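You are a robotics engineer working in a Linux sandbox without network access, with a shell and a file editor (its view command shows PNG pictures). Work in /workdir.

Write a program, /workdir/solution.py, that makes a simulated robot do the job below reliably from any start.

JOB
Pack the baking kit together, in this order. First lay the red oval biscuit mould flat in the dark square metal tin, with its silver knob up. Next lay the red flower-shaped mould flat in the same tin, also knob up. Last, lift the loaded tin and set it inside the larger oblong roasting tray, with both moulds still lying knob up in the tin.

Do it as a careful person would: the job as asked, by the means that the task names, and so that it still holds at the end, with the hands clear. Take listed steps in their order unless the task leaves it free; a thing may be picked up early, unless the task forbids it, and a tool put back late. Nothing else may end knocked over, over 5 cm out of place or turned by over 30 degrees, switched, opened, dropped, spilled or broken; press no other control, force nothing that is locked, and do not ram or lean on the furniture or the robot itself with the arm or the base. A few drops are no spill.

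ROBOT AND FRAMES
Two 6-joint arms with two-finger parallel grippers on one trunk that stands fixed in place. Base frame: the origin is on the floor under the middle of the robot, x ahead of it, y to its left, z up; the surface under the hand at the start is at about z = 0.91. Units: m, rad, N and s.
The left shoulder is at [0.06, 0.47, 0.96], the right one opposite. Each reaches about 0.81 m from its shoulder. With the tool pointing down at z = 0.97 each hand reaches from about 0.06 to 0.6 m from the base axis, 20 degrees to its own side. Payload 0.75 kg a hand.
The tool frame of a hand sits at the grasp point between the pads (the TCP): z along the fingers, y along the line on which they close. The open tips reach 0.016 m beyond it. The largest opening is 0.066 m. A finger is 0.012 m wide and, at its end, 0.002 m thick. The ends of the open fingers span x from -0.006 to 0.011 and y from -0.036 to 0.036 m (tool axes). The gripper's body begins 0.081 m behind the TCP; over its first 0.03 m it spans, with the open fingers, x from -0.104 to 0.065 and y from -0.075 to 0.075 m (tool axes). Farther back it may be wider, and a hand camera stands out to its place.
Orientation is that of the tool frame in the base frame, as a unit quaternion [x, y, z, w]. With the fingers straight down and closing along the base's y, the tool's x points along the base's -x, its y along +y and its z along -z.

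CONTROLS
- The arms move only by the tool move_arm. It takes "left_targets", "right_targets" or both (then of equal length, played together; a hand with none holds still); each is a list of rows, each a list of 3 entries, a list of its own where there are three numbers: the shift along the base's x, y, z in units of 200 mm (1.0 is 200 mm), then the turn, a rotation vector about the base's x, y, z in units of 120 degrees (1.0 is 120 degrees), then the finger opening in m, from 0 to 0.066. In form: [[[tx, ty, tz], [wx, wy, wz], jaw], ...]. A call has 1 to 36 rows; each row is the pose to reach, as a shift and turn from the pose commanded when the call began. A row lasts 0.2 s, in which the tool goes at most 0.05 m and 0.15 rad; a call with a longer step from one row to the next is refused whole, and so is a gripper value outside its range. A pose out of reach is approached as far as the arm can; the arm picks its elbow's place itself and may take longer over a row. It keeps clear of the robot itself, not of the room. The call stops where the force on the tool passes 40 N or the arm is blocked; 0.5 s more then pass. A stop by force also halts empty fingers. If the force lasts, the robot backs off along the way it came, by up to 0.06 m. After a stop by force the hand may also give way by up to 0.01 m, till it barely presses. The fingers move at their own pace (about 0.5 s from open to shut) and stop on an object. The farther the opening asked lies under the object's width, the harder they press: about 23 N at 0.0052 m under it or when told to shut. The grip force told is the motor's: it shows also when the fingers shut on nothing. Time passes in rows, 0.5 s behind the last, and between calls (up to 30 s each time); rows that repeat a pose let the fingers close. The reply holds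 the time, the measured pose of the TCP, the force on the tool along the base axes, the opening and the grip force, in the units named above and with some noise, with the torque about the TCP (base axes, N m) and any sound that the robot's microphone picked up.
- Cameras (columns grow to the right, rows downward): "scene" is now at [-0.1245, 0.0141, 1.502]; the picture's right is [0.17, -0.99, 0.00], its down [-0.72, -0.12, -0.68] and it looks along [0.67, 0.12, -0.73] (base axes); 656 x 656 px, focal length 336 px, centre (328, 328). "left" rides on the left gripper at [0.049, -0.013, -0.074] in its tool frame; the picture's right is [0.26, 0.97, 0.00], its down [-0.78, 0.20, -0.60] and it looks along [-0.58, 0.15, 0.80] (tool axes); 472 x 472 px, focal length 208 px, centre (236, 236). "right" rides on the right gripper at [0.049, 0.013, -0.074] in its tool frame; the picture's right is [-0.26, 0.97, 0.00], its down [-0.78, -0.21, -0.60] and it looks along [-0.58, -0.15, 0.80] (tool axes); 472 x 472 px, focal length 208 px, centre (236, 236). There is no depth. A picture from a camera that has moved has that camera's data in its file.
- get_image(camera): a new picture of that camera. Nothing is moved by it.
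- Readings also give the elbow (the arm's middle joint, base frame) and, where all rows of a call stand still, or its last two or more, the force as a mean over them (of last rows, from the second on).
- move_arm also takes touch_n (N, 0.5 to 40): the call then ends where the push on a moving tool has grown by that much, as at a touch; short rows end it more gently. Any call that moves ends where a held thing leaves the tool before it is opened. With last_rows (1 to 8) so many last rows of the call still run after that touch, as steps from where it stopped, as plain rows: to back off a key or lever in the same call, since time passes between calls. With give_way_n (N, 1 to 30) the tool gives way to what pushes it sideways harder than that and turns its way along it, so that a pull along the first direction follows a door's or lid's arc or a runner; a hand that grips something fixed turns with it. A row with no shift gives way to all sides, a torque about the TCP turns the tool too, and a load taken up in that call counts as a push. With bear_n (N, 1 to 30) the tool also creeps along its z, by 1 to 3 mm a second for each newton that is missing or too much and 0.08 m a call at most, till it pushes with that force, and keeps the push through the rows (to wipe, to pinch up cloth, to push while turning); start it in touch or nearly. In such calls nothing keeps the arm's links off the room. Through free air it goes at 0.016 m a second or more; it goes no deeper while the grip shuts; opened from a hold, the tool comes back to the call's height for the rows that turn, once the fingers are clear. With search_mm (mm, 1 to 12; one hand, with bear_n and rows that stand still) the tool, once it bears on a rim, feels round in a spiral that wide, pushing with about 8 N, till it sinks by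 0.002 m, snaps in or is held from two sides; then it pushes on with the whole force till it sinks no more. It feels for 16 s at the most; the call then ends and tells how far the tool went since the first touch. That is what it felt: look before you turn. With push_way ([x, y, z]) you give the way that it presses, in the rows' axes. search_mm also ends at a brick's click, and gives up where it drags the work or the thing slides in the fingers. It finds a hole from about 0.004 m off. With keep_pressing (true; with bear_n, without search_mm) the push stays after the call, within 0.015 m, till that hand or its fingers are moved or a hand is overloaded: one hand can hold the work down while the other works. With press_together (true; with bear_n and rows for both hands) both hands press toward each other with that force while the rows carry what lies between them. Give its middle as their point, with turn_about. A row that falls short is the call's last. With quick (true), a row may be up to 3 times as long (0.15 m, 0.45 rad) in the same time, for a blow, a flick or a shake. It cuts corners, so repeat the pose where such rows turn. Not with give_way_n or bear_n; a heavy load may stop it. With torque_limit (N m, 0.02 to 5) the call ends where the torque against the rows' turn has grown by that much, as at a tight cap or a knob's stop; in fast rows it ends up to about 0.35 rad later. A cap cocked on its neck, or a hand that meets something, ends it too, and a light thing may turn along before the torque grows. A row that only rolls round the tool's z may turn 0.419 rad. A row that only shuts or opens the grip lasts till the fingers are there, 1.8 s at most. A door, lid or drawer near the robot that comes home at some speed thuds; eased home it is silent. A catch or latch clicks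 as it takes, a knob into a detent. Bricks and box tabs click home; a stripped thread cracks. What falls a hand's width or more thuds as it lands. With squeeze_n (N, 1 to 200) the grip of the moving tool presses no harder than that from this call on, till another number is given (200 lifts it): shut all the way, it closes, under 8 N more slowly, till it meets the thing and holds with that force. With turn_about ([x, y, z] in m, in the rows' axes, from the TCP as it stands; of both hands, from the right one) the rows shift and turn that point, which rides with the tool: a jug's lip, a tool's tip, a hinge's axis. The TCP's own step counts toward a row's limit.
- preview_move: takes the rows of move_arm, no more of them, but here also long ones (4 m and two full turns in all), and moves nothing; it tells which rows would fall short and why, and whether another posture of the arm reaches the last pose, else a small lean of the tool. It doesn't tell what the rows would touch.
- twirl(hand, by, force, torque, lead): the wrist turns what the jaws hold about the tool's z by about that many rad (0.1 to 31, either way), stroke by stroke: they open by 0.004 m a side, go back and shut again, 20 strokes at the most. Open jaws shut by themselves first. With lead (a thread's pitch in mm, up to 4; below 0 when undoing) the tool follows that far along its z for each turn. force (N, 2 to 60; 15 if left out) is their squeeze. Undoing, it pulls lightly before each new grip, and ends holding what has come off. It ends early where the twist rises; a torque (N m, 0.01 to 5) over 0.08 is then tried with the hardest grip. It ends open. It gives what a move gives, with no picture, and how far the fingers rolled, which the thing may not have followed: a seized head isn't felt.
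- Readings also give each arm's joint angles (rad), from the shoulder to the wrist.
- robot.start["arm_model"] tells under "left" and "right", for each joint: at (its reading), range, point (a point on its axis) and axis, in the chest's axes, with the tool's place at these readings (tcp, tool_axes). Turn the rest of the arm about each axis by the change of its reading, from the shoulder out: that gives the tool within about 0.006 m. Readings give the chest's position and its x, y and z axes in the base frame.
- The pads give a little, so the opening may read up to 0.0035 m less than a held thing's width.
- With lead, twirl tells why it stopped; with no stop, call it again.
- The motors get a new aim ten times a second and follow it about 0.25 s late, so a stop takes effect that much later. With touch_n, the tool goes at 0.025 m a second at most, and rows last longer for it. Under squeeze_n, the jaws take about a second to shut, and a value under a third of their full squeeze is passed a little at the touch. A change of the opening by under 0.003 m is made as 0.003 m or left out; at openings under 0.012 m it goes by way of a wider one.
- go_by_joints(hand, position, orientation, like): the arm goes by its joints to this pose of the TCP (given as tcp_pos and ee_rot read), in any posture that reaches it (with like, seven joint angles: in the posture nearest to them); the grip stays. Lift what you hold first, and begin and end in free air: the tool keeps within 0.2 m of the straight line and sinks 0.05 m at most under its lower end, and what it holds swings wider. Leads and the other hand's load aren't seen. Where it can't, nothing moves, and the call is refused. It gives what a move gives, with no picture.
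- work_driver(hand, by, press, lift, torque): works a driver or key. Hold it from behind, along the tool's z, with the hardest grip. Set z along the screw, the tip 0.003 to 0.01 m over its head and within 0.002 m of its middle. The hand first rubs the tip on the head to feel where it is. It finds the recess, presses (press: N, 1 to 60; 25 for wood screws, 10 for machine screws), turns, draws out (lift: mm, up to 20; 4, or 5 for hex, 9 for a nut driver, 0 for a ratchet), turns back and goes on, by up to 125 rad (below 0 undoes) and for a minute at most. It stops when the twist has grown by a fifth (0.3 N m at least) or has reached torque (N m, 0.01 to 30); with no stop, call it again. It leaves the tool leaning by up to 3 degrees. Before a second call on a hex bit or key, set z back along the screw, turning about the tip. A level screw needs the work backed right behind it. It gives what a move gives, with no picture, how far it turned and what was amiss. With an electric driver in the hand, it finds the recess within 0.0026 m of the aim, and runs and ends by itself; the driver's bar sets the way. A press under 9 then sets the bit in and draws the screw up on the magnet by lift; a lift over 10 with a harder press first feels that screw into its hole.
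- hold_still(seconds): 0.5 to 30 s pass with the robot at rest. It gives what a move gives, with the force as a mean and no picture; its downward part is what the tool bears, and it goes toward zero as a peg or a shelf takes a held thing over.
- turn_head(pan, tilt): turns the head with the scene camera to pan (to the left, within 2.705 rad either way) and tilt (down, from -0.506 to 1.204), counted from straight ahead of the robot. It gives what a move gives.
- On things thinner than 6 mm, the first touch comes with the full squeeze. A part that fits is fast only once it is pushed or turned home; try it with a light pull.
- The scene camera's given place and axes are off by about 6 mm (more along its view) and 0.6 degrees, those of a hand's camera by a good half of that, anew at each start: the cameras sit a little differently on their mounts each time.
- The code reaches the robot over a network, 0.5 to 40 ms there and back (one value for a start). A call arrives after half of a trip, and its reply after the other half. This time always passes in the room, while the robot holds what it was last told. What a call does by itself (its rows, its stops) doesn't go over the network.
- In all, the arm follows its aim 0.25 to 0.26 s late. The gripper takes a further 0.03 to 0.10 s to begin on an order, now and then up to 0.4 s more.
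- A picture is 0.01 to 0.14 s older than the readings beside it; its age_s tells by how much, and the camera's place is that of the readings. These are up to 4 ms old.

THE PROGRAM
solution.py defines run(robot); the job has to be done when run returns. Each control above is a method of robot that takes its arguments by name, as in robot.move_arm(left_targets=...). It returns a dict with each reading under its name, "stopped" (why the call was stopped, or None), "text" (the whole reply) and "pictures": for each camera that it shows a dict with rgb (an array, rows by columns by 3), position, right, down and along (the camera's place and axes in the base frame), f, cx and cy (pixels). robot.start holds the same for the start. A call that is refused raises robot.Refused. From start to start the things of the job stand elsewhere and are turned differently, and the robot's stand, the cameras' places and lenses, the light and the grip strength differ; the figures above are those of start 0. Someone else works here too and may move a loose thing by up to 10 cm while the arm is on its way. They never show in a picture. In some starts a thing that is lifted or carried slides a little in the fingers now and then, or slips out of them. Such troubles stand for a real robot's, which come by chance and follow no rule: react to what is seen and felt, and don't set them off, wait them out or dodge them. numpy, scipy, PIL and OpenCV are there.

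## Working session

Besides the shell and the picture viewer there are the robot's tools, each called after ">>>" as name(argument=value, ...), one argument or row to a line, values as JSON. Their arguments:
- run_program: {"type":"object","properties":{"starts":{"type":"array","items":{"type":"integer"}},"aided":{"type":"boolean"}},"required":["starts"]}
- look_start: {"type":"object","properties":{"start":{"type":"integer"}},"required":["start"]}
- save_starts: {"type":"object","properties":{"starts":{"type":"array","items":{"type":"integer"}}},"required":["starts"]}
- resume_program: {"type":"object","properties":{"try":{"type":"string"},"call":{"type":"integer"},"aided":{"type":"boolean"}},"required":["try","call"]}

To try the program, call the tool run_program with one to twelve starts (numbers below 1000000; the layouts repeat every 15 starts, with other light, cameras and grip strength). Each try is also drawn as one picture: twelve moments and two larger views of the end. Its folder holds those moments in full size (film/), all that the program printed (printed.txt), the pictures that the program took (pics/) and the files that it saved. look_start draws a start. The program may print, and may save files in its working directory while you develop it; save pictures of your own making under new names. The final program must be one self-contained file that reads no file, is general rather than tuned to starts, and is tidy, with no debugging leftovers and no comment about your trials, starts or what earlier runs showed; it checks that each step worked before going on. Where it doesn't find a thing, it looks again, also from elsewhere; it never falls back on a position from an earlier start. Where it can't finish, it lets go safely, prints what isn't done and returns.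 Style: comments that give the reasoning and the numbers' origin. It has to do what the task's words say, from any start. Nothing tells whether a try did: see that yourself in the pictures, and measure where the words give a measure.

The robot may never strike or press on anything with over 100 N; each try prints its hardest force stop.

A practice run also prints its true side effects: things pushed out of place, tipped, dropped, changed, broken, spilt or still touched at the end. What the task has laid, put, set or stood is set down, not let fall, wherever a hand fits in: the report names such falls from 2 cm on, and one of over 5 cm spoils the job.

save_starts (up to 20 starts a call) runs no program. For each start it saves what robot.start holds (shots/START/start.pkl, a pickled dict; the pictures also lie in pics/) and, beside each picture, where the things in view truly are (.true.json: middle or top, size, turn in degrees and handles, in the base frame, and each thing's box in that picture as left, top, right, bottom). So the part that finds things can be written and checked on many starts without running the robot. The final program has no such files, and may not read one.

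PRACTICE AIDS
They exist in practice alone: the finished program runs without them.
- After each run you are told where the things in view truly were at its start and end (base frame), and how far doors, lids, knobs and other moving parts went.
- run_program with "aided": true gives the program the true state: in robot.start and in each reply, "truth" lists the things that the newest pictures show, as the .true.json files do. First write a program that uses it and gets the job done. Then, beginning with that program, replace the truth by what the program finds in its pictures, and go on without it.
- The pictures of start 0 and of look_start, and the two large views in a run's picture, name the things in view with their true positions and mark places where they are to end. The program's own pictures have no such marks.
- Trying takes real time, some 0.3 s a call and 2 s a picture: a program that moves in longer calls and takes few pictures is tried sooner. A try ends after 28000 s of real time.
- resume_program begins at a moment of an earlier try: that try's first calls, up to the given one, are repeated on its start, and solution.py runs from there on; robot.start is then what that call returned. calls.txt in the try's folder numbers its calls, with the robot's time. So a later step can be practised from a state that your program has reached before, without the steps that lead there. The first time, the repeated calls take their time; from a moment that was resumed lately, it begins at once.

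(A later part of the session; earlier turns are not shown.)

```bash
cd /workdir; ls; ls runs; wc -l dev/p*.py dev/wrap.py; cat dev/p1_head.py dev/p2_vision.py
```

```text
__pycache__
dev
pics
runs
shots
solution.py
start0
summ.py
002_start0
003_start1
003_start11
003_start13
003_start2
003_start3
003_start5
003_start8
003_start9
004_start1
005_start1
006_start0
006_start13
006_start2
006_start3
007_start13
007_start3
007_start4
007_start6
  143 dev/p1_head.py
  301 dev/p2_vision.py
   98 dev/p3_mould.py
  239 dev/p4_arm.py
  205 dev/p5_plan.py
  337 dev/p6_job.py
   33 dev/probe_lib.py
   63 dev/wrap.py
 1419 total
"""Pack the baking kit: oval mould, then flower mould, into the tin; then the tin into the tray.

The scene camera finds the things to about a centimetre. Before every grasp and every
set-down a hand camera measures them again, relative to the fingers, which cancels the errors
of the arm's readings and shows whether someone has moved them. After every step the hands
withdraw and a new survey decides what is to be done next, so a slip is simply made good.

Poses are 4 x 4 matrices in the base frame. A thing's own frame lies in the middle of its
underside, with z up. Units: m, rad, N.
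"""
from collections import namedtuple
from contextlib import suppress
from itertools import permutations

import cv2
import numpy as np
from numpy.linalg import inv
from scipy.optimize import least_squares
from scipy.spatial.transform import Rotation

# ---------------------------------------------------------------------------------------------
# The things. Sizes are those of the kit itself; no position is assumed.
# ---------------------------------------------------------------------------------------------
COUNTER = 0.91                                   # height of the work surface (task statement)
Pan = namedtuple("Pan", "name half height")      # half: half the outer length and width
TIN = Pan("tin", (0.100, 0.100), 0.040)
TRAY = Pan("tray", (0.160, 0.120), 0.050)
WALL, FLOOR, CORNER = 0.003, 0.004, 0.018        # both pans: wall, floor, corner radius
OVAL, FLOWER = "oval mould", "flower mould"
MOULD_RADIUS = 0.035                             # either plate fits into this circle
PLATE, KNOB_TOP, KNOB_RADIUS = 0.013, 0.030, 0.008

# ---------------------------------------------------------------------------------------------
# Geometry
# ---------------------------------------------------------------------------------------------
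UP = np.array([0.0, 0.0, 1.0])


def turn(vector):
    return Rotation.from_rotvec(vector).as_matrix()


def turn_between(a, b):
    """Rotation vector, in base axes, that takes pose a's orientation to pose b's."""
    return Rotation.from_matrix(b[:3, :3] @ a[:3, :3].T).as_rotvec()


def pose(position, axes=np.eye(3)):
    matrix = np.eye(4)
    matrix[:3, :3], matrix[:3, 3] = axes, position
    return matrix


def flat(xy, yaw=0.0, z=COUNTER):
    return pose([xy[0], xy[1], z], turn(yaw * UP))


def level(frame, height=0.0):
    """The same pose, but level and at a height over the counter."""
    return flat(frame[:2, 3], yaw_of(frame), COUNTER + height)


def shifted(frame, by):
    return pose(frame[:3, 3] + by, frame[:3, :3])


def turned(frame, vector, pivot):
    axes = turn(vector)
    return pose(pivot - axes @ pivot, axes) @ frame


def to_base(frame, points):
    return np.asarray(points) @ frame[:3, :3].T + frame[:3, 3]


def to_local(frame, points):
    return (np.asarray(points) - frame[:3, 3]) @ frame[:3, :3]


def yaw_of(frame):
    return np.arctan2(frame[1, 0] - frame[0, 1], frame[0, 0] + frame[1, 1])


def tilt_of(frame):
    return np.arccos(np.clip(frame[2, 2], -1, 1))


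def apart(a, b):
    """Horizontal distance between two poses."""
    return np.linalg.norm(a[:2, 3] - b[:2, 3])


def wrap(angle, period=2 * np.pi):
    return (angle + period / 2) % period - period / 2


def unit(vectors):
    return vectors / (np.linalg.norm(vectors, axis=-1, keepdims=True) + 1e-12)


def outside(pan, frame, points):
    """How far points lie outside a pan's walls, seen along its z; negative within."""
    over = np.abs(to_local(frame, points)[..., :2]) - pan.half
    return np.linalg.norm(np.maximum(over, 0), axis=-1) + np.minimum(over.max(-1), 0)


def symmetry(pan):
    """The least turn after which a pan looks the same."""
    return np.pi / 2 if pan.half[0] == pan.half[1] else np.pi


def walls(pan, count):
    """Points along the straight part of each wall's foot, their outward normals and wall index."""
    points, normals = [], []
    for k in range(4):
        normal = turn(k * np.pi / 2 * UP)[:, 0]
        run = np.linspace(-1, 1, count)[:, None] * (pan.half[1 - k % 2] - CORNER)
        points.append(normal * pan.half[k % 2] + run * np.cross(UP, normal))
        normals.append(np.tile(normal, (count, 1)))
    return np.concatenate(points), np.concatenate(normals), np.repeat(np.arange(4), count)


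def box(xs, ys, zs):
    return np.array([[x, y, z] for x in xs for y in ys for z in zs], float)


def corners(pan, frame):
    """A pan's eight corners; every other one, from the first on, lies on its underside."""
    length, width = pan.half
    return to_base(frame, box((-length, length), (-width, width), (0, pan.height)))


def ahead(heading):
    return np.stack([np.cos(heading), np.sin(heading), 0 * heading], -1)


def plate_radius(kind, angle):
    """A mould's outline: an ellipse of 71 x 51 mm, or six petals of 67 mm from tip to tip."""
    if kind == OVAL:
        return 1 / np.hypot(np.cos(angle) / 0.0354, np.sin(angle) / 0.0255)
    return 0.0298 + 0.0035 * np.cos(6 * angle)


# ---------------------------------------------------------------------------------------------
# Pictures
# ---------------------------------------------------------------------------------------------
class View:
    """A picture with its camera's pose, and a mask of what the robot's own parts hide."""

    def __init__(self, picture):
        axes = np.column_stack([picture[k] for k in ("right", "down", "along")])
        self.camera = pose(picture["position"], axes)
        self.f, self.centre = picture["f"], np.array([picture["cx"], picture["cy"]])
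        rgb = np.asarray(picture["rgb"], np.float32)
        # Steps in a logarithm don't depend on exposure or colour cast. Green is stressed since
        # the counter is greener than the pans and fingers even where it is just as dark.
        # Taking off a blurred copy removes soft shadows and leaves the sharp edges.
        tone = np.log(rgb + 8) @ np.float32([-0.3, 1.6, -0.3])
        self.tone = cv2.GaussianBlur(tone, (0, 0), 0.8) - cv2.GaussianBlur(tone, (0, 0), 4)
        self.rgb = rgb * rgb[..., 1].mean() / rgb.mean((0, 1))            # without the colour cast
        # As a ratio, a mould's red is much the same in shade (0.6) and in glare (0.3 to 0.4).
        redness = np.log((self.rgb[..., 0] + 20) / (self.rgb[..., 1] + 20))
        self.redness = cv2.GaussianBlur(redness, (0, 0), 0.5)
        self.free = np.ones(self.tone.shape, np.float32)

    @property
    def eye(self):
        return self.camera[:3, 3]

    def project(self, points):
        local = to_local(self.camera, points)
        return self.centre + self.f * local[..., :2] / np.maximum(local[..., 2:], 0.004)

    def rays(self, pixels):
        xy = (pixels - self.centre) / self.f
        return unit(np.concatenate([xy, np.ones_like(xy[..., :1])], -1) @ self.camera[:3, :3].T)

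    def on_level(self, pixels, z):
        rays = self.rays(pixels)
        return self.eye + rays * (z - self.eye[2]) / np.minimum(rays[..., 2:], -1e-3)

    def along_sight(self, frame, rise):
        """A pose slid along the line of sight, which a picture tells least, till it has risen so."""
        ray = frame[:3, 3] - self.eye
        return shifted(frame, ray * rise / ray[2])

    def on_counter(self, frame):
        return level(self.along_sight(frame, COUNTER - frame[2, 3]))

    def hide(self, solid, margin):
        """Mask the convex hull of some points, widened by `margin` pixels."""
        hull = cv2.convexHull(np.clip(self.project(solid), -9999, 9999).astype(np.int32))
        cv2.fillConvexPoly(self.free, hull, 0)
        cv2.polylines(self.free, [hull], True, 0, 2 * margin)


def sample(image, pixels):
    """Bilinear look-up, zero off the picture. Pixel centres lie at half-integers."""
    grid = np.clip(pixels - 0.5, -9, 9999).astype(np.float32).reshape(len(pixels), -1, 2)
    return cv2.remap(image, grid, None, cv2.INTER_LINEAR).reshape(pixels.shape[:-1])


# ---------------------------------------------------------------------------------------------
# Fitting known outlines (pans, fingers) to the edges in pictures
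# ---------------------------------------------------------------------------------------------
# Edge points in a thing's frame. Seen along `tangent`, the brighter side is on the right.
Edges = namedtuple("Edges", "image point tangent weight side")
# evidence: how many points lie on a step; score: their share of those in sight; support: the
# same for each side, NaN if that is out of sight.
Fit = namedtuple("Fit", "pose evidence score support")
CLEAR_STEP = 0.12                                # a step in tone several times the grain
FOUND = 0.5                                      # least score: clear steps on half of the outline
MOVED = 0.14                                     # a thing may be moved by 10 cm; plus camera error
# Doubt in a pan's pose before a fit (x, y, z and the turns about them), from the stated errors
# of the scene camera and of an arm's readings.
SCENE_DOUBT = np.array([0.012, 0.012, 0.012, 0.02, 0.02, 0.04])
ARM_DOUBT = np.array([0.012, 0.012, 0.008, 0.04, 0.04, 0.05])


def edge_pixels(view, points, tangents):
    """Where edge points appear, and the picture direction towards their brighter side."""
    pixels = view.project(points)
    way = unit(view.project(points + 0.001 * tangents) - pixels)
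    return pixels, np.stack([-way[..., 1], way[..., 0]], -1)


def edge_steps(view, tone, pixels, normals, reach):
    """The step in tone across each edge point, saturating at 1, and whether it is in sight."""
    bright, dark = pixels + reach * normals, pixels - reach * normals
    seen = sample(view.free, bright) * sample(view.free, dark) > 0.99
    return np.tanh((sample(tone, bright) - sample(tone, dark)) / CLEAR_STEP) * seen, seen


def snap(view, outlines, guess, pivot, spread, offset, reaches):
    """Pull an outline on to the strongest edges near it (robust Gauss-Newton steps).

    `offset` is a shift and a turn about `pivot` from the guess. `spread` is its expected size,
    which holds the directions that the picture leaves open.
    """
    for reach in reaches:
        frame = shifted(turned(guess, offset[3:], pivot), offset[:3])
        rows, gaps, weights = [], [], []
        for edges in outlines:
            points = to_base(frame, edges.point)
            pixels, normals = edge_pixels(view, points, edges.tangent @ frame[:3, :3].T)
            run = np.arange(-reach, reach + 0.1, 0.2)
            line, across = pixels[:, None] + run[:, None] * normals[:, None], normals[:, None]
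            rise = sample(edges.image, line + across) - sample(edges.image, line - across)
            rise *= sample(view.free, line + across) * sample(view.free, line - across) > 0.99
            best = np.argmax(rise * (1 - 0.3 * (run / (reach + 2)) ** 2), 1)
            slope = np.stack([((view.project(points + 1e-5 * axis) - pixels) * normals).sum(1) / 1e-5
                              for axis in np.eye(3)], 1)
            rows.append(np.hstack([slope, np.cross(points - pivot - offset[:3], slope)]))
            gaps.append(run[best])
            weights.append(edges.weight * np.clip(rise.max(1) / CLEAR_STEP, 0, 1) ** 2
                           * (best > 0) * (best < len(run) - 1) * (sample(view.free, pixels) > 0.99))
        rows, gaps, weights = map(np.concatenate, (rows, gaps, weights))
        step = np.zeros(6)
        for _ in range(3):
            # Neighbouring points err together, so each counts only as a 2 px measurement.
            weight = weights / (1 + ((gaps - rows @ step) / (0.35 * reach)) ** 2) / 2 ** 2
            step = np.linalg.solve(rows.T @ (rows * weight[:, None]) + np.diag(spread ** -2.0),
                                   rows.T @ (weight * gaps) - offset / spread ** 2)
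        offset = offset + step
    return offset


def fit_edges(view, outlines, guess, spread, pivot, reach):
    """The pose near `guess` in which some outlines agree best with the picture.

    Many poses drawn from `spread` are rated coarsely (to `reach` pixels); the best are refined.
    """
    spread = np.asarray(spread, float)
    offsets = np.random.default_rng(0).normal(0, spread, (2500, 6))
    turns, rating = turn(offsets[:, 3:]).transpose(0, 2, 1), 0
    for edges in outlines:
        points = (to_base(guess, edges.point) - pivot) @ turns + pivot + offsets[:, None, :3]
        pixels, normals = edge_pixels(view, points, edges.tangent @ guess[:3, :3].T @ turns)
        blurred = cv2.GaussianBlur(edges.image, (0, 0), reach / 3)
        rating = rating + edge_steps(view, blurred, pixels, normals, 0.6 * reach)[0] @ edges.weight
    weight = np.concatenate([edges.weight for edges in outlines])
    side = np.concatenate([edges.side for edges in outlines])
    fits = []
    for offset in [np.zeros(6), *offsets[np.argsort(-rating)[:12]]]:
        offset = snap(view, outlines, guess, pivot, spread, offset, np.geomspace(reach, 2, 5))
        frame = shifted(turned(guess, offset[3:], pivot), offset[:3])
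        steps, seen = np.hstack([
            edge_steps(view, edges.image, *edge_pixels(view, to_base(frame, edges.point),
                                                       edges.tangent @ frame[:3, :3].T), 1.5)
            for edges in outlines])
        found, shown = np.bincount(side, steps * weight), np.bincount(side, seen * weight)
        fits.append(Fit(frame, found.sum() - 0.5 * np.sum((offset / spread) ** 2),
                        found.sum() / max(shown.sum(), 1), found / np.where(shown >= 4, shown, np.nan)))
    return likeliest(fits)


def likeliest(fits):
    return max(fits, key=lambda fit: fit.evidence)


def pan_edges(pan, frame, view):
    """Each wall shows as a dark band between its rim and its foot.

    One border of the band is the pan's silhouette. The other lies against the pan's own floor,
    is fainter and vanishes when the wall is seen edge on, so it counts for less.
    """
    foot, normal, side = walls(pan, 24)
    facing = ((to_local(frame, view.eye) - foot) * normal).sum(1, keepdims=True) > 0
    # Measured in close pictures: the rim's light line begins 1.2 mm in; the rounded foot shows
    # 3 mm in and up from outside, and 4 mm in and 11 mm up from inside.
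    rim = foot + pan.height * UP - 0.0012 * normal
    silhouette = np.where(facing, foot + 0.003 * (UP - normal), rim)
    inner = np.where(facing, rim, foot + 0.011 * UP - 0.004 * normal)
    tangent = np.cross(UP, normal)
    pixels, across = edge_pixels(view, to_base(frame, silhouette), tangent @ frame[:3, :3].T)
    band = ((pixels - view.project(to_base(frame, inner))) * across).sum(1)
    weight = np.where(facing[:, 0], 0.5, 0.15) * np.clip(band / 2 - 1, 0, 1)
    return Edges(view.tone, np.vstack([silhouette, inner]), np.vstack([tangent, -tangent]),
                 np.r_[np.ones(len(foot)), weight], np.r_[side, side])


def plate_edges(kind, place, frame, view):
    """The border of the red of a mould that lies at `place` in a pan."""
    angle = np.radians(np.arange(0, 360, 10))
    outline = to_base(place, plate_radius(kind, angle)[:, None] * ahead(angle))
    tangent = unit(np.roll(outline, -3, 0) - np.roll(outline, 3, 0))      # over a whole petal
    facing = ((to_local(frame, view.eye) - outline) * np.cross(tangent, UP)).sum(1, keepdims=True) > 0
    return Edges(view.redness, outline + np.where(facing, 0.001, PLATE) * UP, -tangent,
                 np.ones(len(angle)), np.full(len(angle), 4))


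def fit_pan(view, pan, guess, spread, pivot=None, reach=4, load=None):
    """Fit a pan. Dark on dark it hardly shows, but its `load` (places of moulds by kind) does."""
    outlines = [pan_edges(pan, guess, view)]
    outlines += [plate_edges(kind, place, guess, view) for kind, place in (load or {}).items()]
    return fit_edges(view, outlines, guess, spread, guess[:3, 3] if pivot is None else pivot, reach)


def scan_for_pan(view, pan, near=None):
    """The likeliest poses of a pan that stands level before the robot, or `near` a pose.

    The picture is redrawn from above, at the height of the rim and of the foot, for every 3
    degrees of yaw. Walls then run along rows and columns, where box filters add up their edges.
    """
    cell, middle = 0.004, np.array([0.45, 0.0])
    axis = np.arange(-0.8, 0.8, cell)            # covers all that the arms can reach
    grid = np.stack(np.meshgrid(axis, axis, [0.0], indexing="ij"), -1)[:, :, 0]
    period, peaks = symmetry(pan), []
    for yaw in np.arange(0, period, np.radians(3)):
        frame = flat(middle, yaw)
        ground, eye = to_base(frame, grid), to_local(frame, view.eye)
        maps = [view.project(ground + z * UP) for z in (0.003, pan.height)]
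        tones = [np.where(sample(view.free, m) > 0.99, sample(view.tone, m), np.nan) for m in maps]
        sides = []
        for k in (0, 1):
            foot, rim = (np.nan_to_num(np.tanh((np.roll(t, -1, k) - np.roll(t, 1, k)) / CLEAR_STEP))
                         for t in tones)
            length = 2 * round((pan.half[1 - k] - CORNER) / cell) + 1
            for sign in (1, -1):
                step = sign * np.where(sign * (eye[k] - grid[..., k]) > 0, foot, rim)
                step = cv2.blur(step, (1, length) if k else (length, 1))
                step = cv2.dilate(step, np.ones((3, 3)))       # a cell's play for camera error
                sides.append(np.roll(step, -sign * round(pan.half[k] / cell), k))
        rating = (np.mean(sides, 0) + 0.5 * np.min(sides, 0)) * in_workspace(ground)
        if near is not None:
            rating *= np.linalg.norm(ground[..., :2] - near[:2, 3], axis=-1) < MOVED
        rating = cv2.blur(rating, (3, 3))
        for _ in range(2):
            i, j = np.unravel_index(np.argmax(rating), rating.shape)
            peaks.append((rating[i, j], flat(ground[i, j], yaw)))
            cv2.circle(rating, (int(j), int(i)), 6, 0, -1)
    found = []
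    for _, frame in sorted(peaks, key=lambda peak: -peak[0]):
        if all(apart(frame, other) > 0.02 or abs(wrap(yaw_of(frame) - yaw_of(other), period)) > 0.2
               for other in found):
            found.append(frame)
    return found[:5]


def find_pan(view, pan):
    """The pose of a pan that stands on the counter, or None."""
    best = likeliest(fit_pan(view, pan, guess, SCENE_DOUBT) for guess in scan_for_pan(view, pan))
    return best.pose if best.score > FOUND else None


def follow_pan(view, pan, last, load=None):
    """A partly hidden pan's new pose if it has been moved by over 12 mm, else `last` itself."""
    fits = [fit_pan(view, pan, last, SCENE_DOUBT / 4, load=load)]
    if fits[0].score < 0.75:                     # one side in four is missing
        for guess in scan_for_pan(view, pan, near=last):
            yaw = yaw_of(last) + wrap(yaw_of(guess) - yaw_of(last), symmetry(pan))
            fits.append(fit_pan(view, pan, flat(guess[:2, 3], yaw), SCENE_DOUBT / 2, load=load))
    best = likeliest(fits)
    frame = view.on_counter(best.pose)
    return frame if best.score > FOUND and apart(frame, view.on_counter(last)) > 0.012 else last


def hide_tray(view, tray):
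    """Mask the tray's rim and its near walls: three of its walls would pass for the tin's."""
    foot, normal, _ = walls(TRAY, 2)
    for ends, way in zip(foot.reshape(4, 2, 3), normal[::2]):
        facing = (to_local(tray, view.eye) - ends[0]) @ way > 0
        view.hide(to_base(tray, np.vstack([ends + TRAY.height * UP] + [ends] * int(facing))), 1)


def levelling(view, pans):
    """The likeliest correction of the scene camera's pose that puts these pans on the counter."""
    feet = np.vstack([corners(pan, frame)[::2] for pan, frame in pans])
    rows = np.hstack([np.tile(UP, (len(feet), 1)), np.cross(feet - view.eye, UP)])
    # The feet are fitted to some 4 mm; the camera is stated to be off by 6 mm and 0.01 rad.
    stiffness = np.diag((0.004 / np.repeat([0.006, 0.01], 3)) ** 2)
    fix = np.linalg.solve(rows.T @ rows + stiffness, rows.T @ (COUNTER - feet[:, 2]))
    return shifted(turned(np.eye(4), fix[3:], view.eye), fix[:3])


def in_workspace(points):
    """The strip before the robot's plate that the arms (0.81 m long) could work on."""
    return (points[..., 0] > 0.18) & (points[..., 0] < 0.82) & (np.abs(points[..., 1]) < 0.68)


# One finger in the tool frame, y counted from its pad. The outline near the tip was
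# triangulated from hand pictures at several openings; it agrees with the stated finger sizes.
FINGER_OUTLINE = np.array([[0.0142, 0.0144, -0.014], [0.0085, 0.0004, 0.016],
                           [-0.0016, 0.0001, 0.016], [-0.0121, 0.0030, -0.014]])
FINGER = np.vstack([FINGER_OUTLINE, box((-0.028, 0.021), (0.004, 0.046), (-0.042, -0.07))])
TIP = np.array([0.0035, 0.0, 0.016])             # middle of the edge on which the fingers meet


def finger(points, gap, sign):
    return (points + [0, gap / 2, 0]) * [1, sign, 1]


def finger_edges(view, gap):
    points, tangents, sides = [], [], []
    for sign in (1, -1):
        corners = finger(FINGER_OUTLINE, gap, sign)
        for a, b, count in zip(corners, corners[1:], (12, 6, 12)):
            points.append(np.linspace(a, b, count + 2)[1:-1])
            tangents.append(np.tile(sign * unit(b - a), (count, 1)))
            sides.append(np.full(count, len(sides)))
    sides = np.concatenate(sides)
    return Edges(view.tone, np.vstack(points), np.vstack(tangents), np.ones(len(sides)), sides)
```

```bash
cd /workdir; cat dev/p3_mould.py dev/p4_arm.py
```

```text
# ---------------------------------------------------------------------------------------------
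# Finding the moulds
# ---------------------------------------------------------------------------------------------
# pose and misfit (mean distance of the seen border from the fitted one), for each kind of mould
Mould = namedtuple("Mould", "pose misfit knob_up")


def red_patches(view):
    """Two readings of the border (outer and round holes) of each plain red patch.

    A dim red fringe may be a plate's shaded side or its mirror image in a pan. Redness as a
    ratio takes the fringe in; as a difference it leaves it out.
    """
    difference = cv2.GaussianBlur(view.rgb[..., 0] - view.rgb[..., 1], (0, 0), 0.5)
    count, labels, stats, _ = cv2.connectedComponentsWithStats((view.redness > 0.18).astype(np.uint8))
    for k in range(1, count):
        if stats[k, cv2.CC_STAT_AREA] >= 20:
            patch = labels == k
            red, green, blue = np.median(view.rgb[patch], 0)
            if abs(blue - green) < 0.28 * (red - green):                  # not pink or orange
                yield [trace(image, patch) for image in (view.redness, difference)]


def trace(image, patch):
    """The line round a patch where an image falls to half, found on a threefold enlargement."""
    near = cv2.dilate(patch.astype(np.uint8), np.ones((7, 7), np.uint8))
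    left, top, width, height = cv2.boundingRect(near)
    large = cv2.resize((image * near)[top:top + height, left:left + width], None, fx=3, fy=3)
    lines, _ = cv2.findContours((large > 0.5 * np.median(image[patch])).astype(np.uint8),
                                cv2.RETR_LIST, cv2.CHAIN_APPROX_NONE)
    return (np.vstack(lines)[:, 0] + 0.5) / 3 + [left, top]


def border_misses(kind, frame, eye, rays):
    """By how much sight rays miss the border of the red: the plate's outline less the knob's."""
    start, ways = to_local(frame, eye), rays @ frame[:3, :3]
    slant = ways[:, :2] / np.minimum(ways[:, 2:], -0.05)

    def crossings(low, high):
        return start[:2] + (np.linspace(low, high, 9)[:, None, None] - start[2]) * slant

    x, y = np.moveaxis(crossings(0.001, PLATE), -1, 0)
    knob = np.linalg.norm(crossings(PLATE, KNOB_TOP), axis=-1).min(0) - KNOB_RADIUS
    return np.maximum((np.hypot(x, y) - plate_radius(kind, np.arctan2(y, x))).min(0), -knob)


def fit_mould(view, border, guess, spread):
    """Fit both kinds of mould to a border. Gives the pose and the misfit of each kind."""
    rays = view.rays(border[::max(1, len(border) // 90)])
    grain = max(0.0005, 0.5 * np.linalg.norm(guess[:3, 3] - view.eye) / view.f)   # half a pixel

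    def placed(x):
        return pose(guess[:3, 3] + x[:3], turn([x[3], x[4], 0]) @ guess[:3, :3] @ turn(x[5] * UP))

    def residuals(x, kind):
        misses = border_misses(kind, placed(x), view.eye, rays) / grain
        return np.r_[0.5 * np.sign(misses) * np.sqrt(np.log1p(misses ** 2)), x[2:5] / spread]

    misfit, poses = {}, {}
    for kind, yaws in ((OVAL, (0, 1.05, 2.1)), (FLOWER, (0, 0.35, 0.7))):
        best = min((least_squares(residuals, [0, 0, 0, 0, 0, yaw], args=(kind,), max_nfev=30,
                                  x_scale=[0.005] * 3 + [0.1] * 3, ftol=1e-3) for yaw in yaws),
                   key=lambda result: result.cost)
        poses[kind] = placed(best.x)
        misses = np.abs(border_misses(kind, poses[kind], view.eye, rays))
        misfit[kind] = np.minimum(misses, 0.005).mean()
    return poses, misfit


def find_moulds(view, pans, spread):
    """All red patches on the counter that have a mould's size.

    `pans` lists (pan, pose) whose walls may hide a part of them. `spread` is the doubt in a
    mould's height and its two tilts.
    """
    inside_picture = cv2.erode(view.free, np.ones((5, 5)), borderValue=0)
    moulds = []
    for borders in red_patches(view):
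        fits = []
        for border in borders:
            ground = view.on_level(border, COUNTER + PLATE)
            middle = (ground.min(0) + ground.max(0)) / 2
            own = sample(inside_picture, border) > 0.99
            for pan, frame in pans:              # a border along a rim is the rim's, not its own
                rim = view.on_level(border, frame[2, 3] + pan.height)
                own &= np.abs(outside(pan, frame, rim)) > 0.005
            if in_workspace(middle) and 0.03 < np.ptp(ground, axis=0).max() < 0.16 and own.mean() > 0.5:
                fits.append(fit_mould(view, border[own], pose(middle - PLATE * UP), spread))
        if not fits:
            continue
        poses, misfit = min(fits, key=lambda fit: min(fit[1].values()))
        # The knob stands before the red plate and is not red itself.
        knob = view.project(to_base(poses[min(misfit, key=misfit.get)], [[0, 0, KNOB_TOP - 0.006]]))
        knob_up = sample(view.redness, knob)[0] < np.median(sample(view.redness, border))
        moulds.append(Mould(poses, misfit, knob_up))
    return moulds


# ---------------------------------------------------------------------------------------------
# The arms
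# ---------------------------------------------------------------------------------------------
UPPER_ARM, FOREARM, HAND = 0.306, 0.300, 0.200   # link lengths of the robot's arm model
REACH = 0.595                                    # shoulder to wrist, 11 mm short of stretched
OPEN = 0.066
# The rest of the hand, in the tool frame: finger rail, camera, and the bracket on its back.
RAIL = box((-0.025, 0.040), (-0.075, 0.075), (-0.081, -0.111))
CAMERA = np.vstack([box([0.057], (-0.025, 0.025), [-0.067]), box([0.066], (-0.025, 0.025), [-0.082])])
BRACKET = box((-0.104, 0.0), (-0.03, 0.03), (-0.081, -0.14))


class Setback(Exception):
    """A step went otherwise than planned; look again before going on."""


def tool_axes(heading, lean):
    """Fingers down, camera looking along `heading`, finger tips swung that way by `lean`."""
    return turn(heading * UP) @ turn([0, -lean, 0]) @ np.diag([-1.0, 1.0, -1.0])


def heading_of(tool):
    return np.arctan2(-tool[0, 1], tool[1, 1])


def tips_at(point, axes):
    return pose(point - axes @ TIP, axes)


class Arm:
    def __init__(self, robot, name, readings):
        self.robot, self.name, self.readings = robot, name, readings
        self.shoulder = np.add(readings["chest position"], robot.start["arm_model"][name]["point"][1])
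        self.side = np.sign(self.shoulder[1])
        self.jaw = OPEN
        self.mount = None                        # the camera's error on its mount, once measured
        self.skew = np.eye(4)                    # how the tool is truly turned from its reading
        self.offset = np.zeros(3)                # and shifted
        self.support = None                      # tool pose at which the held thing last stood

    @property
    def reading(self):
        return pose(self.readings[self.name + "_tcp_pos"],
                    Rotation.from_quat(self.readings[self.name + "_ee_rot"]).as_matrix())

    @property
    def tool(self):
        return shifted(self.reading @ self.skew, self.offset)

    @property
    def gap(self):
        return self.readings[self.name + "_finger_gap"]

    def bearing(self, point):
        return np.arctan2(point[1] - self.shoulder[1], point[0] - self.shoulder[0])

    def wrist(self, tool):
        return to_base(tool @ self.skew.T, [0, 0, -HAND]) - self.offset

    def swivel(self, tool):
        """How far the hand is turned about the vertical from the way that the arm points."""
        return wrap(heading_of(tool) - self.bearing(self.wrist(tool)))

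    def stretch(self, tool):
        """Distance from shoulder to wrist for a tool pose; infinite if the wrist can't do it."""
        x, y, z = self.wrist(tool) - self.shoulder
        out = np.hypot(x, y)
        length = np.hypot(out, z)
        if out < 0.12 or length > UPPER_ARM + FOREARM or abs(self.swivel(tool)) > 2.2:
            return np.inf
        rise = np.arctan2(z, out) - np.arccos((length ** 2 + FOREARM ** 2 - UPPER_ARM ** 2)
                                              / (2 * length * FOREARM))
        forearm = np.array([x / out * np.cos(rise), y / out * np.cos(rise), np.sin(rise)])
        # The wrist is singular when straight and has its stop at 2.2 rad.
        return length if 0.2 < np.arccos(forearm @ tool[:3, 2]) < 2.08 else np.inf

    def within_reach(self, tool):
        """The pose, drawn in towards the shoulder as far as needed (for poses in free air)."""
        wrist = self.wrist(tool) - self.shoulder
        excess = np.hypot(*wrist[:2]) - np.sqrt((REACH - 0.005) ** 2 - wrist[2] ** 2)
        return shifted(tool, -max(excess, 0) * unit(wrist * [1, 1, 0]))

    def send(self, rows):
        reply = self.robot.move_arm(**{self.name + "_targets": rows})
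        self.readings.update(reply)
        if reply["stopped"]:
            raise Setback(f"the {self.name} arm stopped: {reply['stopped']}")

    def way(self, start, goal, share):
        """A pose on the straight way between two; it turns the way that the wrist can follow."""
        yaw = heading_of(goal) - heading_of(start)
        swing = self.swivel(goal) - self.swivel(start)
        yaw = swing + wrap(yaw - swing)
        rest = turn_between(start, turned(goal, -yaw * UP, goal[:3, 3]))
        return pose(start[:3, 3] + share * (goal[:3, 3] - start[:3, 3]),
                    turn(share * yaw * UP) @ turn(share * rest) @ start[:3, :3])

    def move(self, goal, speed=0.15):
        """Go to a tool pose with a soft start and end, at a mean speed in m/s (0.15 at most).

        The rows are counted from the measured pose, so each call also makes up for what the
        soft joints lagged behind in the one before.
        """
        start = self.tool
        middle = self.way(start, goal, 0.5)
        angle = 2 * np.linalg.norm(turn_between(start, middle))
        # The eased rows peak at 1.5 times their mean step, and must stay under 0.05 m, 0.15 rad.
        count = int(max(np.linalg.norm(goal[:3, 3] - start[:3, 3]) / (0.2 * speed),
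                        angle / min(0.09, speed), 1)) + 1
        if count > 36 or angle > 2.5:
            self.move(middle, speed)
            self.move(goal, speed)
            return
        rows = []
        for t in np.arange(1, count + 1) / count:
            step = self.way(start, goal, t * t * (3 - 2 * t))
            rows.append([((step[:3, 3] - start[:3, 3]) / 0.2).tolist(),
                         (turn_between(start, step) / np.radians(120)).tolist(), self.jaw])
        self.send(rows)

    def move_exactly(self, goal, speed=0.05, within=0.002):
        """Move, then work off what friction has left (a turn of 1 degree counts as 1.7 mm)."""
        for _ in range(5):
            self.move(goal, speed)
            miss = np.linalg.norm(self.tool[:3, 3] - goal[:3, 3])
            if max(miss, 0.1 * np.linalg.norm(turn_between(self.tool, goal))) < within:
                break
        if miss > within + 0.008:
            raise Setback(f"the {self.name} hand stays {1000 * miss:.0f} mm off its aim")

    def set_jaw(self, opening):
        self.jaw = opening
        self.send([[[0, 0, 0], [0, 0, 0], opening]] * 4)    # the jaws may begin 0.5 s late

    def grip(self, tool, width, what):
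        """Come down to a pose and shut the fingers on something of a known width."""
        self.move(shifted(tool, 0.01 * UP), 0.05)           # friction may let it go 10 mm too far
        self.move_exactly(tool)
        self.support = tool
        self.set_jaw(0.0)
        if not max(width - 0.005, 0.001) < self.gap < width + 0.005:      # the pads give 3.5 mm
            raise Setback(f"the fingers missed {what}")

    def set_down(self, tool, opening):
        """Lower the held thing to where it stands, let go and rise.

        Going on for 8 mm covers the doubt in the height; the soft joints make some 8 N of it.
        """
        self.support = tool
        self.move_exactly(shifted(tool, 0.012 * UP), within=0.004)
        self.move(shifted(tool, -0.008 * UP), 0.03)
        self.set_jaw(opening)
        self.rise()

    def let_go(self):
        """Put back whatever is still in the hand, going over any rim on the way."""
        if self.jaw == 0 and self.gap > 0.001:
            with suppress(Setback):
                if apart(self.tool, self.support) > 0.02:
                    self.rise(self.support[2, 3] + TRAY.height + 0.02)
                    self.move(self.within_reach(shifted(self.support, (TRAY.height + 0.02) * UP)), 0.08)
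                self.set_down(self.support, self.gap + 0.02)
        if self.jaw == 0:
            self.set_jaw(min(self.gap + 0.025, OPEN))

    def rise(self, height=COUNTER + 0.11):
        """Go straight up; by default till the finger tips are 4 cm over the highest rim."""
        if self.tool[2, 3] < height - 0.005:
            goal = shifted(self.tool, (height - self.tool[2, 3]) * UP)
            self.move_exactly(self.within_reach(goal), 0.08, 0.006)

    def park(self):
        """Rise clear, then rest beside the shoulder, out of the scene camera's way."""
        rest = pose(self.shoulder + [0.20, 0.12 * self.side, 0.16], tool_axes(0, 0))
        self.rise()
        self.skew, self.offset = np.eye(4), np.zeros(3)     # they hold only near their posture
        if apart(self.tool, rest) > 0.03:
            self.move(rest)

    def hover(self, point, heading):
        """Go to where the camera sees a whole pan around a point; lean if that is far away."""
        self.jaw = OPEN
        if self.mount is None:
            self.measure_mount()
        upright = pose(point - 0.04 * ahead(heading) + 0.18 * UP, tool_axes(heading, 0))
        for tilt in np.arange(0, 0.7, 0.05):
            tool = turned(upright, tilt * np.cross(ahead(self.bearing(point)), UP), point)
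            if np.linalg.norm(self.wrist(tool) - self.shoulder) < REACH - 0.015:
                break
        self.move(self.within_reach(tool))

    def picture(self):
        """The hand camera's view in the tool frame."""
        view = View(self.robot.get_image(camera=self.name)["pictures"][self.name])
        view.camera = inv(self.reading) @ view.camera
        return view

    def measure_mount(self):
        """Find the camera's error on its mount (up to 8 mm) from where it sees the fingers.

        A finger's edge vanishes before a background of its own shade, so the hand turns
        to other backgrounds until the whole outline has shown.
        """
        fits = []
        for heading in (0.0, 0.5, -0.6, 1.0):
            self.move(pose(self.tool[:3, 3], tool_axes(heading * self.side, 0)))
            view = self.picture()
            fits.append(fit_edges(view, [finger_edges(view, self.gap)], np.eye(4),
                                  [0.004] * 3 + [0.005] * 3, view.eye, 6))
            if fits[-1].support.min() > 0.8:
                break
        self.mount = inv(max(fits, key=lambda fit: fit.support.min()).pose)

    def look(self):
        """The hand camera's view. What is found in it is right relative to the tool's reading."""
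        view, tool = self.picture(), self.tool
        view.camera = tool @ self.mount @ view.camera
        for sign in (1, -1):
            view.hide(to_base(tool, finger(FINGER, self.gap, sign)), 3)
        return view

    def true_up(self, view, seen, known):
        """Correct the readings, and the view, such that a thing is seen where it is known to be."""
        fix = known @ inv(seen)
        tool, view.camera = fix @ self.tool, fix @ view.camera
        self.offset = tool[:3, 3] - self.reading[:3, 3]
        self.skew = inv(self.reading) @ shifted(tool, -self.offset)

    def hide_in(self, view):
        """Mask this arm in another camera's view."""
        tool, elbow = self.tool, np.array(self.readings[self.name + "_elbow"])
        for part in (RAIL, BRACKET, CAMERA, finger(FINGER, self.gap, 1), finger(FINGER, self.gap, -1)):
            view.hide(to_base(tool, part), 7)
        joints = [self.shoulder, elbow, *to_base(tool, [[0, 0, -HAND], [0, 0, -0.13]])]
        thickness = box(*[(-0.03, 0.03)] * 3)
        for a, b in zip(joints, joints[1:]):
            view.hide(np.vstack([a + thickness, b + thickness]), 7)
```

```bash
cd /workdir; cat dev/p5_plan.py
```

```text
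# ---------------------------------------------------------------------------------------------
# Planning: which hand, which grip, and where to
# ---------------------------------------------------------------------------------------------
KNOB_JAW, WALL_JAW = 0.044, 0.030                # openings that leave 14 mm on either side
TIN_LIFT = TRAY.height + 0.022                   # clears the tray's rim even if the tin sags
FACE_SLOPE = 0.10                                # the fingers' inner faces part by this angle
Hold = namedtuple("Hold", "arm wall grip")       # grip: tool pose in the tin's frame
Leg = namedtuple("Leg", "hold goal")


def hand_points(gap):
    """Points along those edges of the hand that come lowest."""
    pairs = [(CAMERA[0], CAMERA[1]), (CAMERA[2], CAMERA[3]), (RAIL[4], RAIL[6]),
             (RAIL[0], RAIL[4]), (RAIL[2], RAIL[6])]
    for sign in (1, -1):
        for x in (-0.022, 0.020):
            pairs.append(finger(np.array([TIP, [x, 0.030, -0.042]]), gap, sign))
    return np.vstack([np.linspace(a, b, 9) for a, b in pairs])


def hand_is_clear(tool, gap, pans):
    """Whether the hand keeps 12 mm beside or 6 mm above the walls of these (pan, pose)."""
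    points = to_base(tool, hand_points(gap))
    return not any(np.any((np.abs(outside(pan, frame, points)) < 0.012)
                          & (to_local(frame, points)[:, 2] < pan.height + 0.006))
                   for pan, frame in pans)


def effort(arm, tool, lift=0.0):
    """Cost of working at a pose and `lift` above it. It climbs over the last 4 cm of reach."""
    stretch = max(arm.stretch(tool), arm.stretch(shifted(tool, lift * UP)))
    if stretch > REACH:
        return np.inf
    return 3 * max(0.0, 1 - (REACH - stretch) / 0.04) ** 2 + 0.15 * arm.swivel(tool) ** 2


def knob_grip(mould, heading, lean):
    """Tool pose with the finger tips on a mould's knob, 7 mm over its plate.

    A knob that is ahead of the tips would be squeezed out, one that is behind them is still
    between the leaning fingers, so the tips go a little past its axis.
    """
    swing = unit(np.cross(UP, mould[:3, 2])) * tilt_of(mould)
    past = 0.005 * np.sin(lean) * ahead(heading)
    return tips_at(to_base(mould, (PLATE + 0.007) * UP) + past, turn(swing) @ tool_axes(heading, lean))


def best_knob_grip(arm, mould, lean, pans):
    """(cost, heading) of the best way to have this hand on a mould's knob at this lean."""
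    options = [(np.inf, 0.0)]
    for swivel in (0, 0.35, -0.35, 0.7, -0.7, 1.1, -1.1, 1.5, -1.5):
        heading = arm.bearing(mould[:3, 3]) + swivel
        tool = knob_grip(mould, heading, lean)
        cost = effort(arm, tool, 0.025)
        if cost < np.inf and hand_is_clear(tool, KNOB_JAW, pans):
            options.append((cost, heading))
    return min(options)


def best_place(arm, lean, origin, goals, pans):
    """(cost, goal, tool pose) of the best of the goals for a mould that is held at this lean."""
    options = [(np.inf, None, None)]
    for goal in goals:
        cost, heading = best_knob_grip(arm, goal, lean, pans)
        options.append((cost + 2 * apart(origin, goal), goal, knob_grip(goal, heading, lean)))
    return min(options, key=lambda option: option[0])


def plan_mould(arms, mould, goals, pans):
    """The best (arm, heading, lean) to take a mould to one of the goals, or None.

    At a lean of 0.55 the hand hardly reaches past the mould into what stands behind it, while
    the camera still clears the rims. More lean gives more reach; at 1.05 the camera is only
    15 mm over the counter.
    """
    best, least = None, np.inf
    for arm in arms:
        for lean in (0.55, 0.4, 0.65, 0.25, 0.75, 0.85, 0.95, 1.05):
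            cost, heading = best_knob_grip(arm, mould, lean, pans)
            cost += 6 * abs(lean - 0.55)
            if cost < least:
                cost += best_place(arm, lean, mould, goals, pans)[0]
            if cost < least:
                best, least = (arm, heading, lean), cost
    return best


def places_in_tin(tin, other):
    """The roomiest places for a mould in the tin, given the other mould if that is in it.

    Two moulds on a diagonal, 36 mm off the middle either way, have 26 mm to spare all round,
    and keep the tin balanced.
    """
    if other is None:
        spots = box((-0.036, 0.036), (-0.036, 0.036), [FLOOR])
    else:
        spots = box(np.linspace(-0.054, 0.054, 19), np.linspace(-0.054, 0.054, 19), [FLOOR])
        room = np.minimum(TIN.half[0] - WALL - np.abs(spots[:, :2]).max(1) - MOULD_RADIUS,
                          np.linalg.norm((spots - to_local(tin, other[:3, 3]))[:, :2], axis=1)
                          - 2 * MOULD_RADIUS)
        spots = spots[[np.argmax(room)]]
    return [tin @ pose(spot) for spot in spots]


def places_on_counter(arms, mould, other, pans):
    """Free places between a mould and the tin that the hand nearer to the tin reaches with ease."""
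    tin = dict(pans)[TIN]
    shoulder = nearer(arms, tin[:3, 3]).shoulder
    spots = box(*np.linspace(mould[:2, 3], tin[:2, 3], 12).T, [COUNTER])
    room = np.min([np.linalg.norm(spots - other[:3, 3], axis=1) - MOULD_RADIUS,
                   *(outside(pan, frame, spots) for pan, frame in pans)], 0) - MOULD_RADIUS
    within = np.linalg.norm(spots - shoulder, axis=1) < REACH + HAND * np.sin(0.65)
    return [pose(spot) for spot in spots[(room > 0.03) & within]]


def nearer(arms, point):
    return min(arms, key=lambda arm: np.linalg.norm(arm.shoulder - point))


def wall_grip(wall, way, lean):
    """Tool pose, in the tin's frame, that pinches the middle of a wall and looks along it.

    The tin's weight is borne between the finger tips and the rim, so the tips go 29 mm deep.
    The hand tilts outward till the inner finger lies flat on the wall; else the tin would sag
    by that angle.
    """
    axes = turn([0, FACE_SLOPE, 0]) @ tool_axes(way * np.pi / 2, lean)
    return flat([0, 0], wall * np.pi / 2, 0) @ tips_at([TIN.half[0] - WALL / 2, 0, 0.011], axes)


# Beyond a lean of 0.52 the hand's camera would come down on the rims.
WALL_GRIPS = [(wall, wall_grip(wall, way, lean))
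              for wall in range(4) for way in (1, -1) for lean in (0.1, 0.25, 0.4, 0.52)]


def leaning(grip):
    """Cost of a grip's lean: upright fingers hold a wall best."""
    return np.arccos(-grip[2, 2]) ** 2


def holds_on_tin(arms, tin, tray, moulds):
    """All (cost, hold) by which the tin can be lifted from where it lies."""
    holds = []
    for arm in arms:
        for wall, grip in WALL_GRIPS:
            tool = tin @ grip
            cost = effort(arm, tool, COUNTER + TIN_LIFT - tin[2, 3]) + leaning(grip)
            if cost < np.inf and hand_is_clear(tool, WALL_JAW, [(TRAY, tray)]):
                if all(apart(mould, tool) > MOULD_RADIUS + WALL_JAW / 2 for mould in moulds):
                    holds.append((cost, Hold(arm, wall, grip)))
    return holds


def seats_in_tray(arms, tray):
    """All (cost, leg) that end with the tin standing in the tray.

    There are just 17 mm beside the tin, but 57 mm before and behind it. So the gripped wall has
    to face one of the tray's ends; the outer finger takes up 35 mm there.
    """
    seats = []
    for arm in arms:
        for wall, grip in WALL_GRIPS:
            for end in (0, np.pi):
                for towards, extra in ((-0.015, 0.0), (0.0, 0.2), (0.01, 0.6)):
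                    seat = tray @ flat([0, 0], end, FLOOR) @ flat([towards, 0], -wall * np.pi / 2, 0)
                    cost = effort(arm, seat @ grip, TIN_LIFT - FLOOR) + leaning(grip) + extra
                    if cost < np.inf:
                        seats.append((cost, Leg(Hold(arm, wall, grip), seat)))
    return seats


def plan_tin(arms, holds, tin, tray):
    """The legs of the tin's way into the tray, beginning with one of the (cost, hold).

    With the fingers down an arm reaches only some 0.6 m. If that isn't enough for both ends of
    the way, the tin is passed in mid air to the other hand, which takes the opposite wall.
    """
    def turning(hold, start, end):
        return 0.3 * abs(hold.arm.swivel(end @ hold.grip) - hold.arm.swivel(start @ hold.grip))

    def passing(hold, end):
        """Cost of each meeting for one hand, which has to stay on its own side of the tin."""
        return np.array([effort(hold.arm, meeting @ hold.grip, 0.04) + turning(hold, meeting, end)
                         if hold.arm.side * (meeting @ hold.grip - meeting)[1, 3] > 0.03 else np.inf
                         for meeting in meetings])

    meetings = [flat([x, y], yaw, COUNTER + TIN_LIFT) for x in (0.30, 0.36) for y in (-0.06, 0, 0.06)
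                for yaw in np.radians(np.arange(0, 360, 15))]
    seats = [(cost, leg, passing(*leg)) for cost, leg in seats_in_tray(arms, tray)]
    options = []
    for lift_cost, hold in holds:
        giving = passing(hold, tin)
        for seat_cost, last, taking in seats:
            if last.hold.arm is hold.arm and last.hold.grip is hold.grip:
                options.append((lift_cost + seat_cost + turning(hold, tin, last.goal), [last]))
            elif last.hold.arm is not hold.arm and abs(last.hold.wall - hold.wall) == 2:
                k = np.argmin(giving + taking)
                options.append((lift_cost + seat_cost + giving[k] + taking[k] + 1.0,
                                [Leg(hold, meetings[k]), last]))
    cost, legs = min(options, key=lambda option: option[0], default=(np.inf, None))
    if cost == np.inf:
        raise Setback("no hand can bring the tin into the tray from where it is")
    return legs
```

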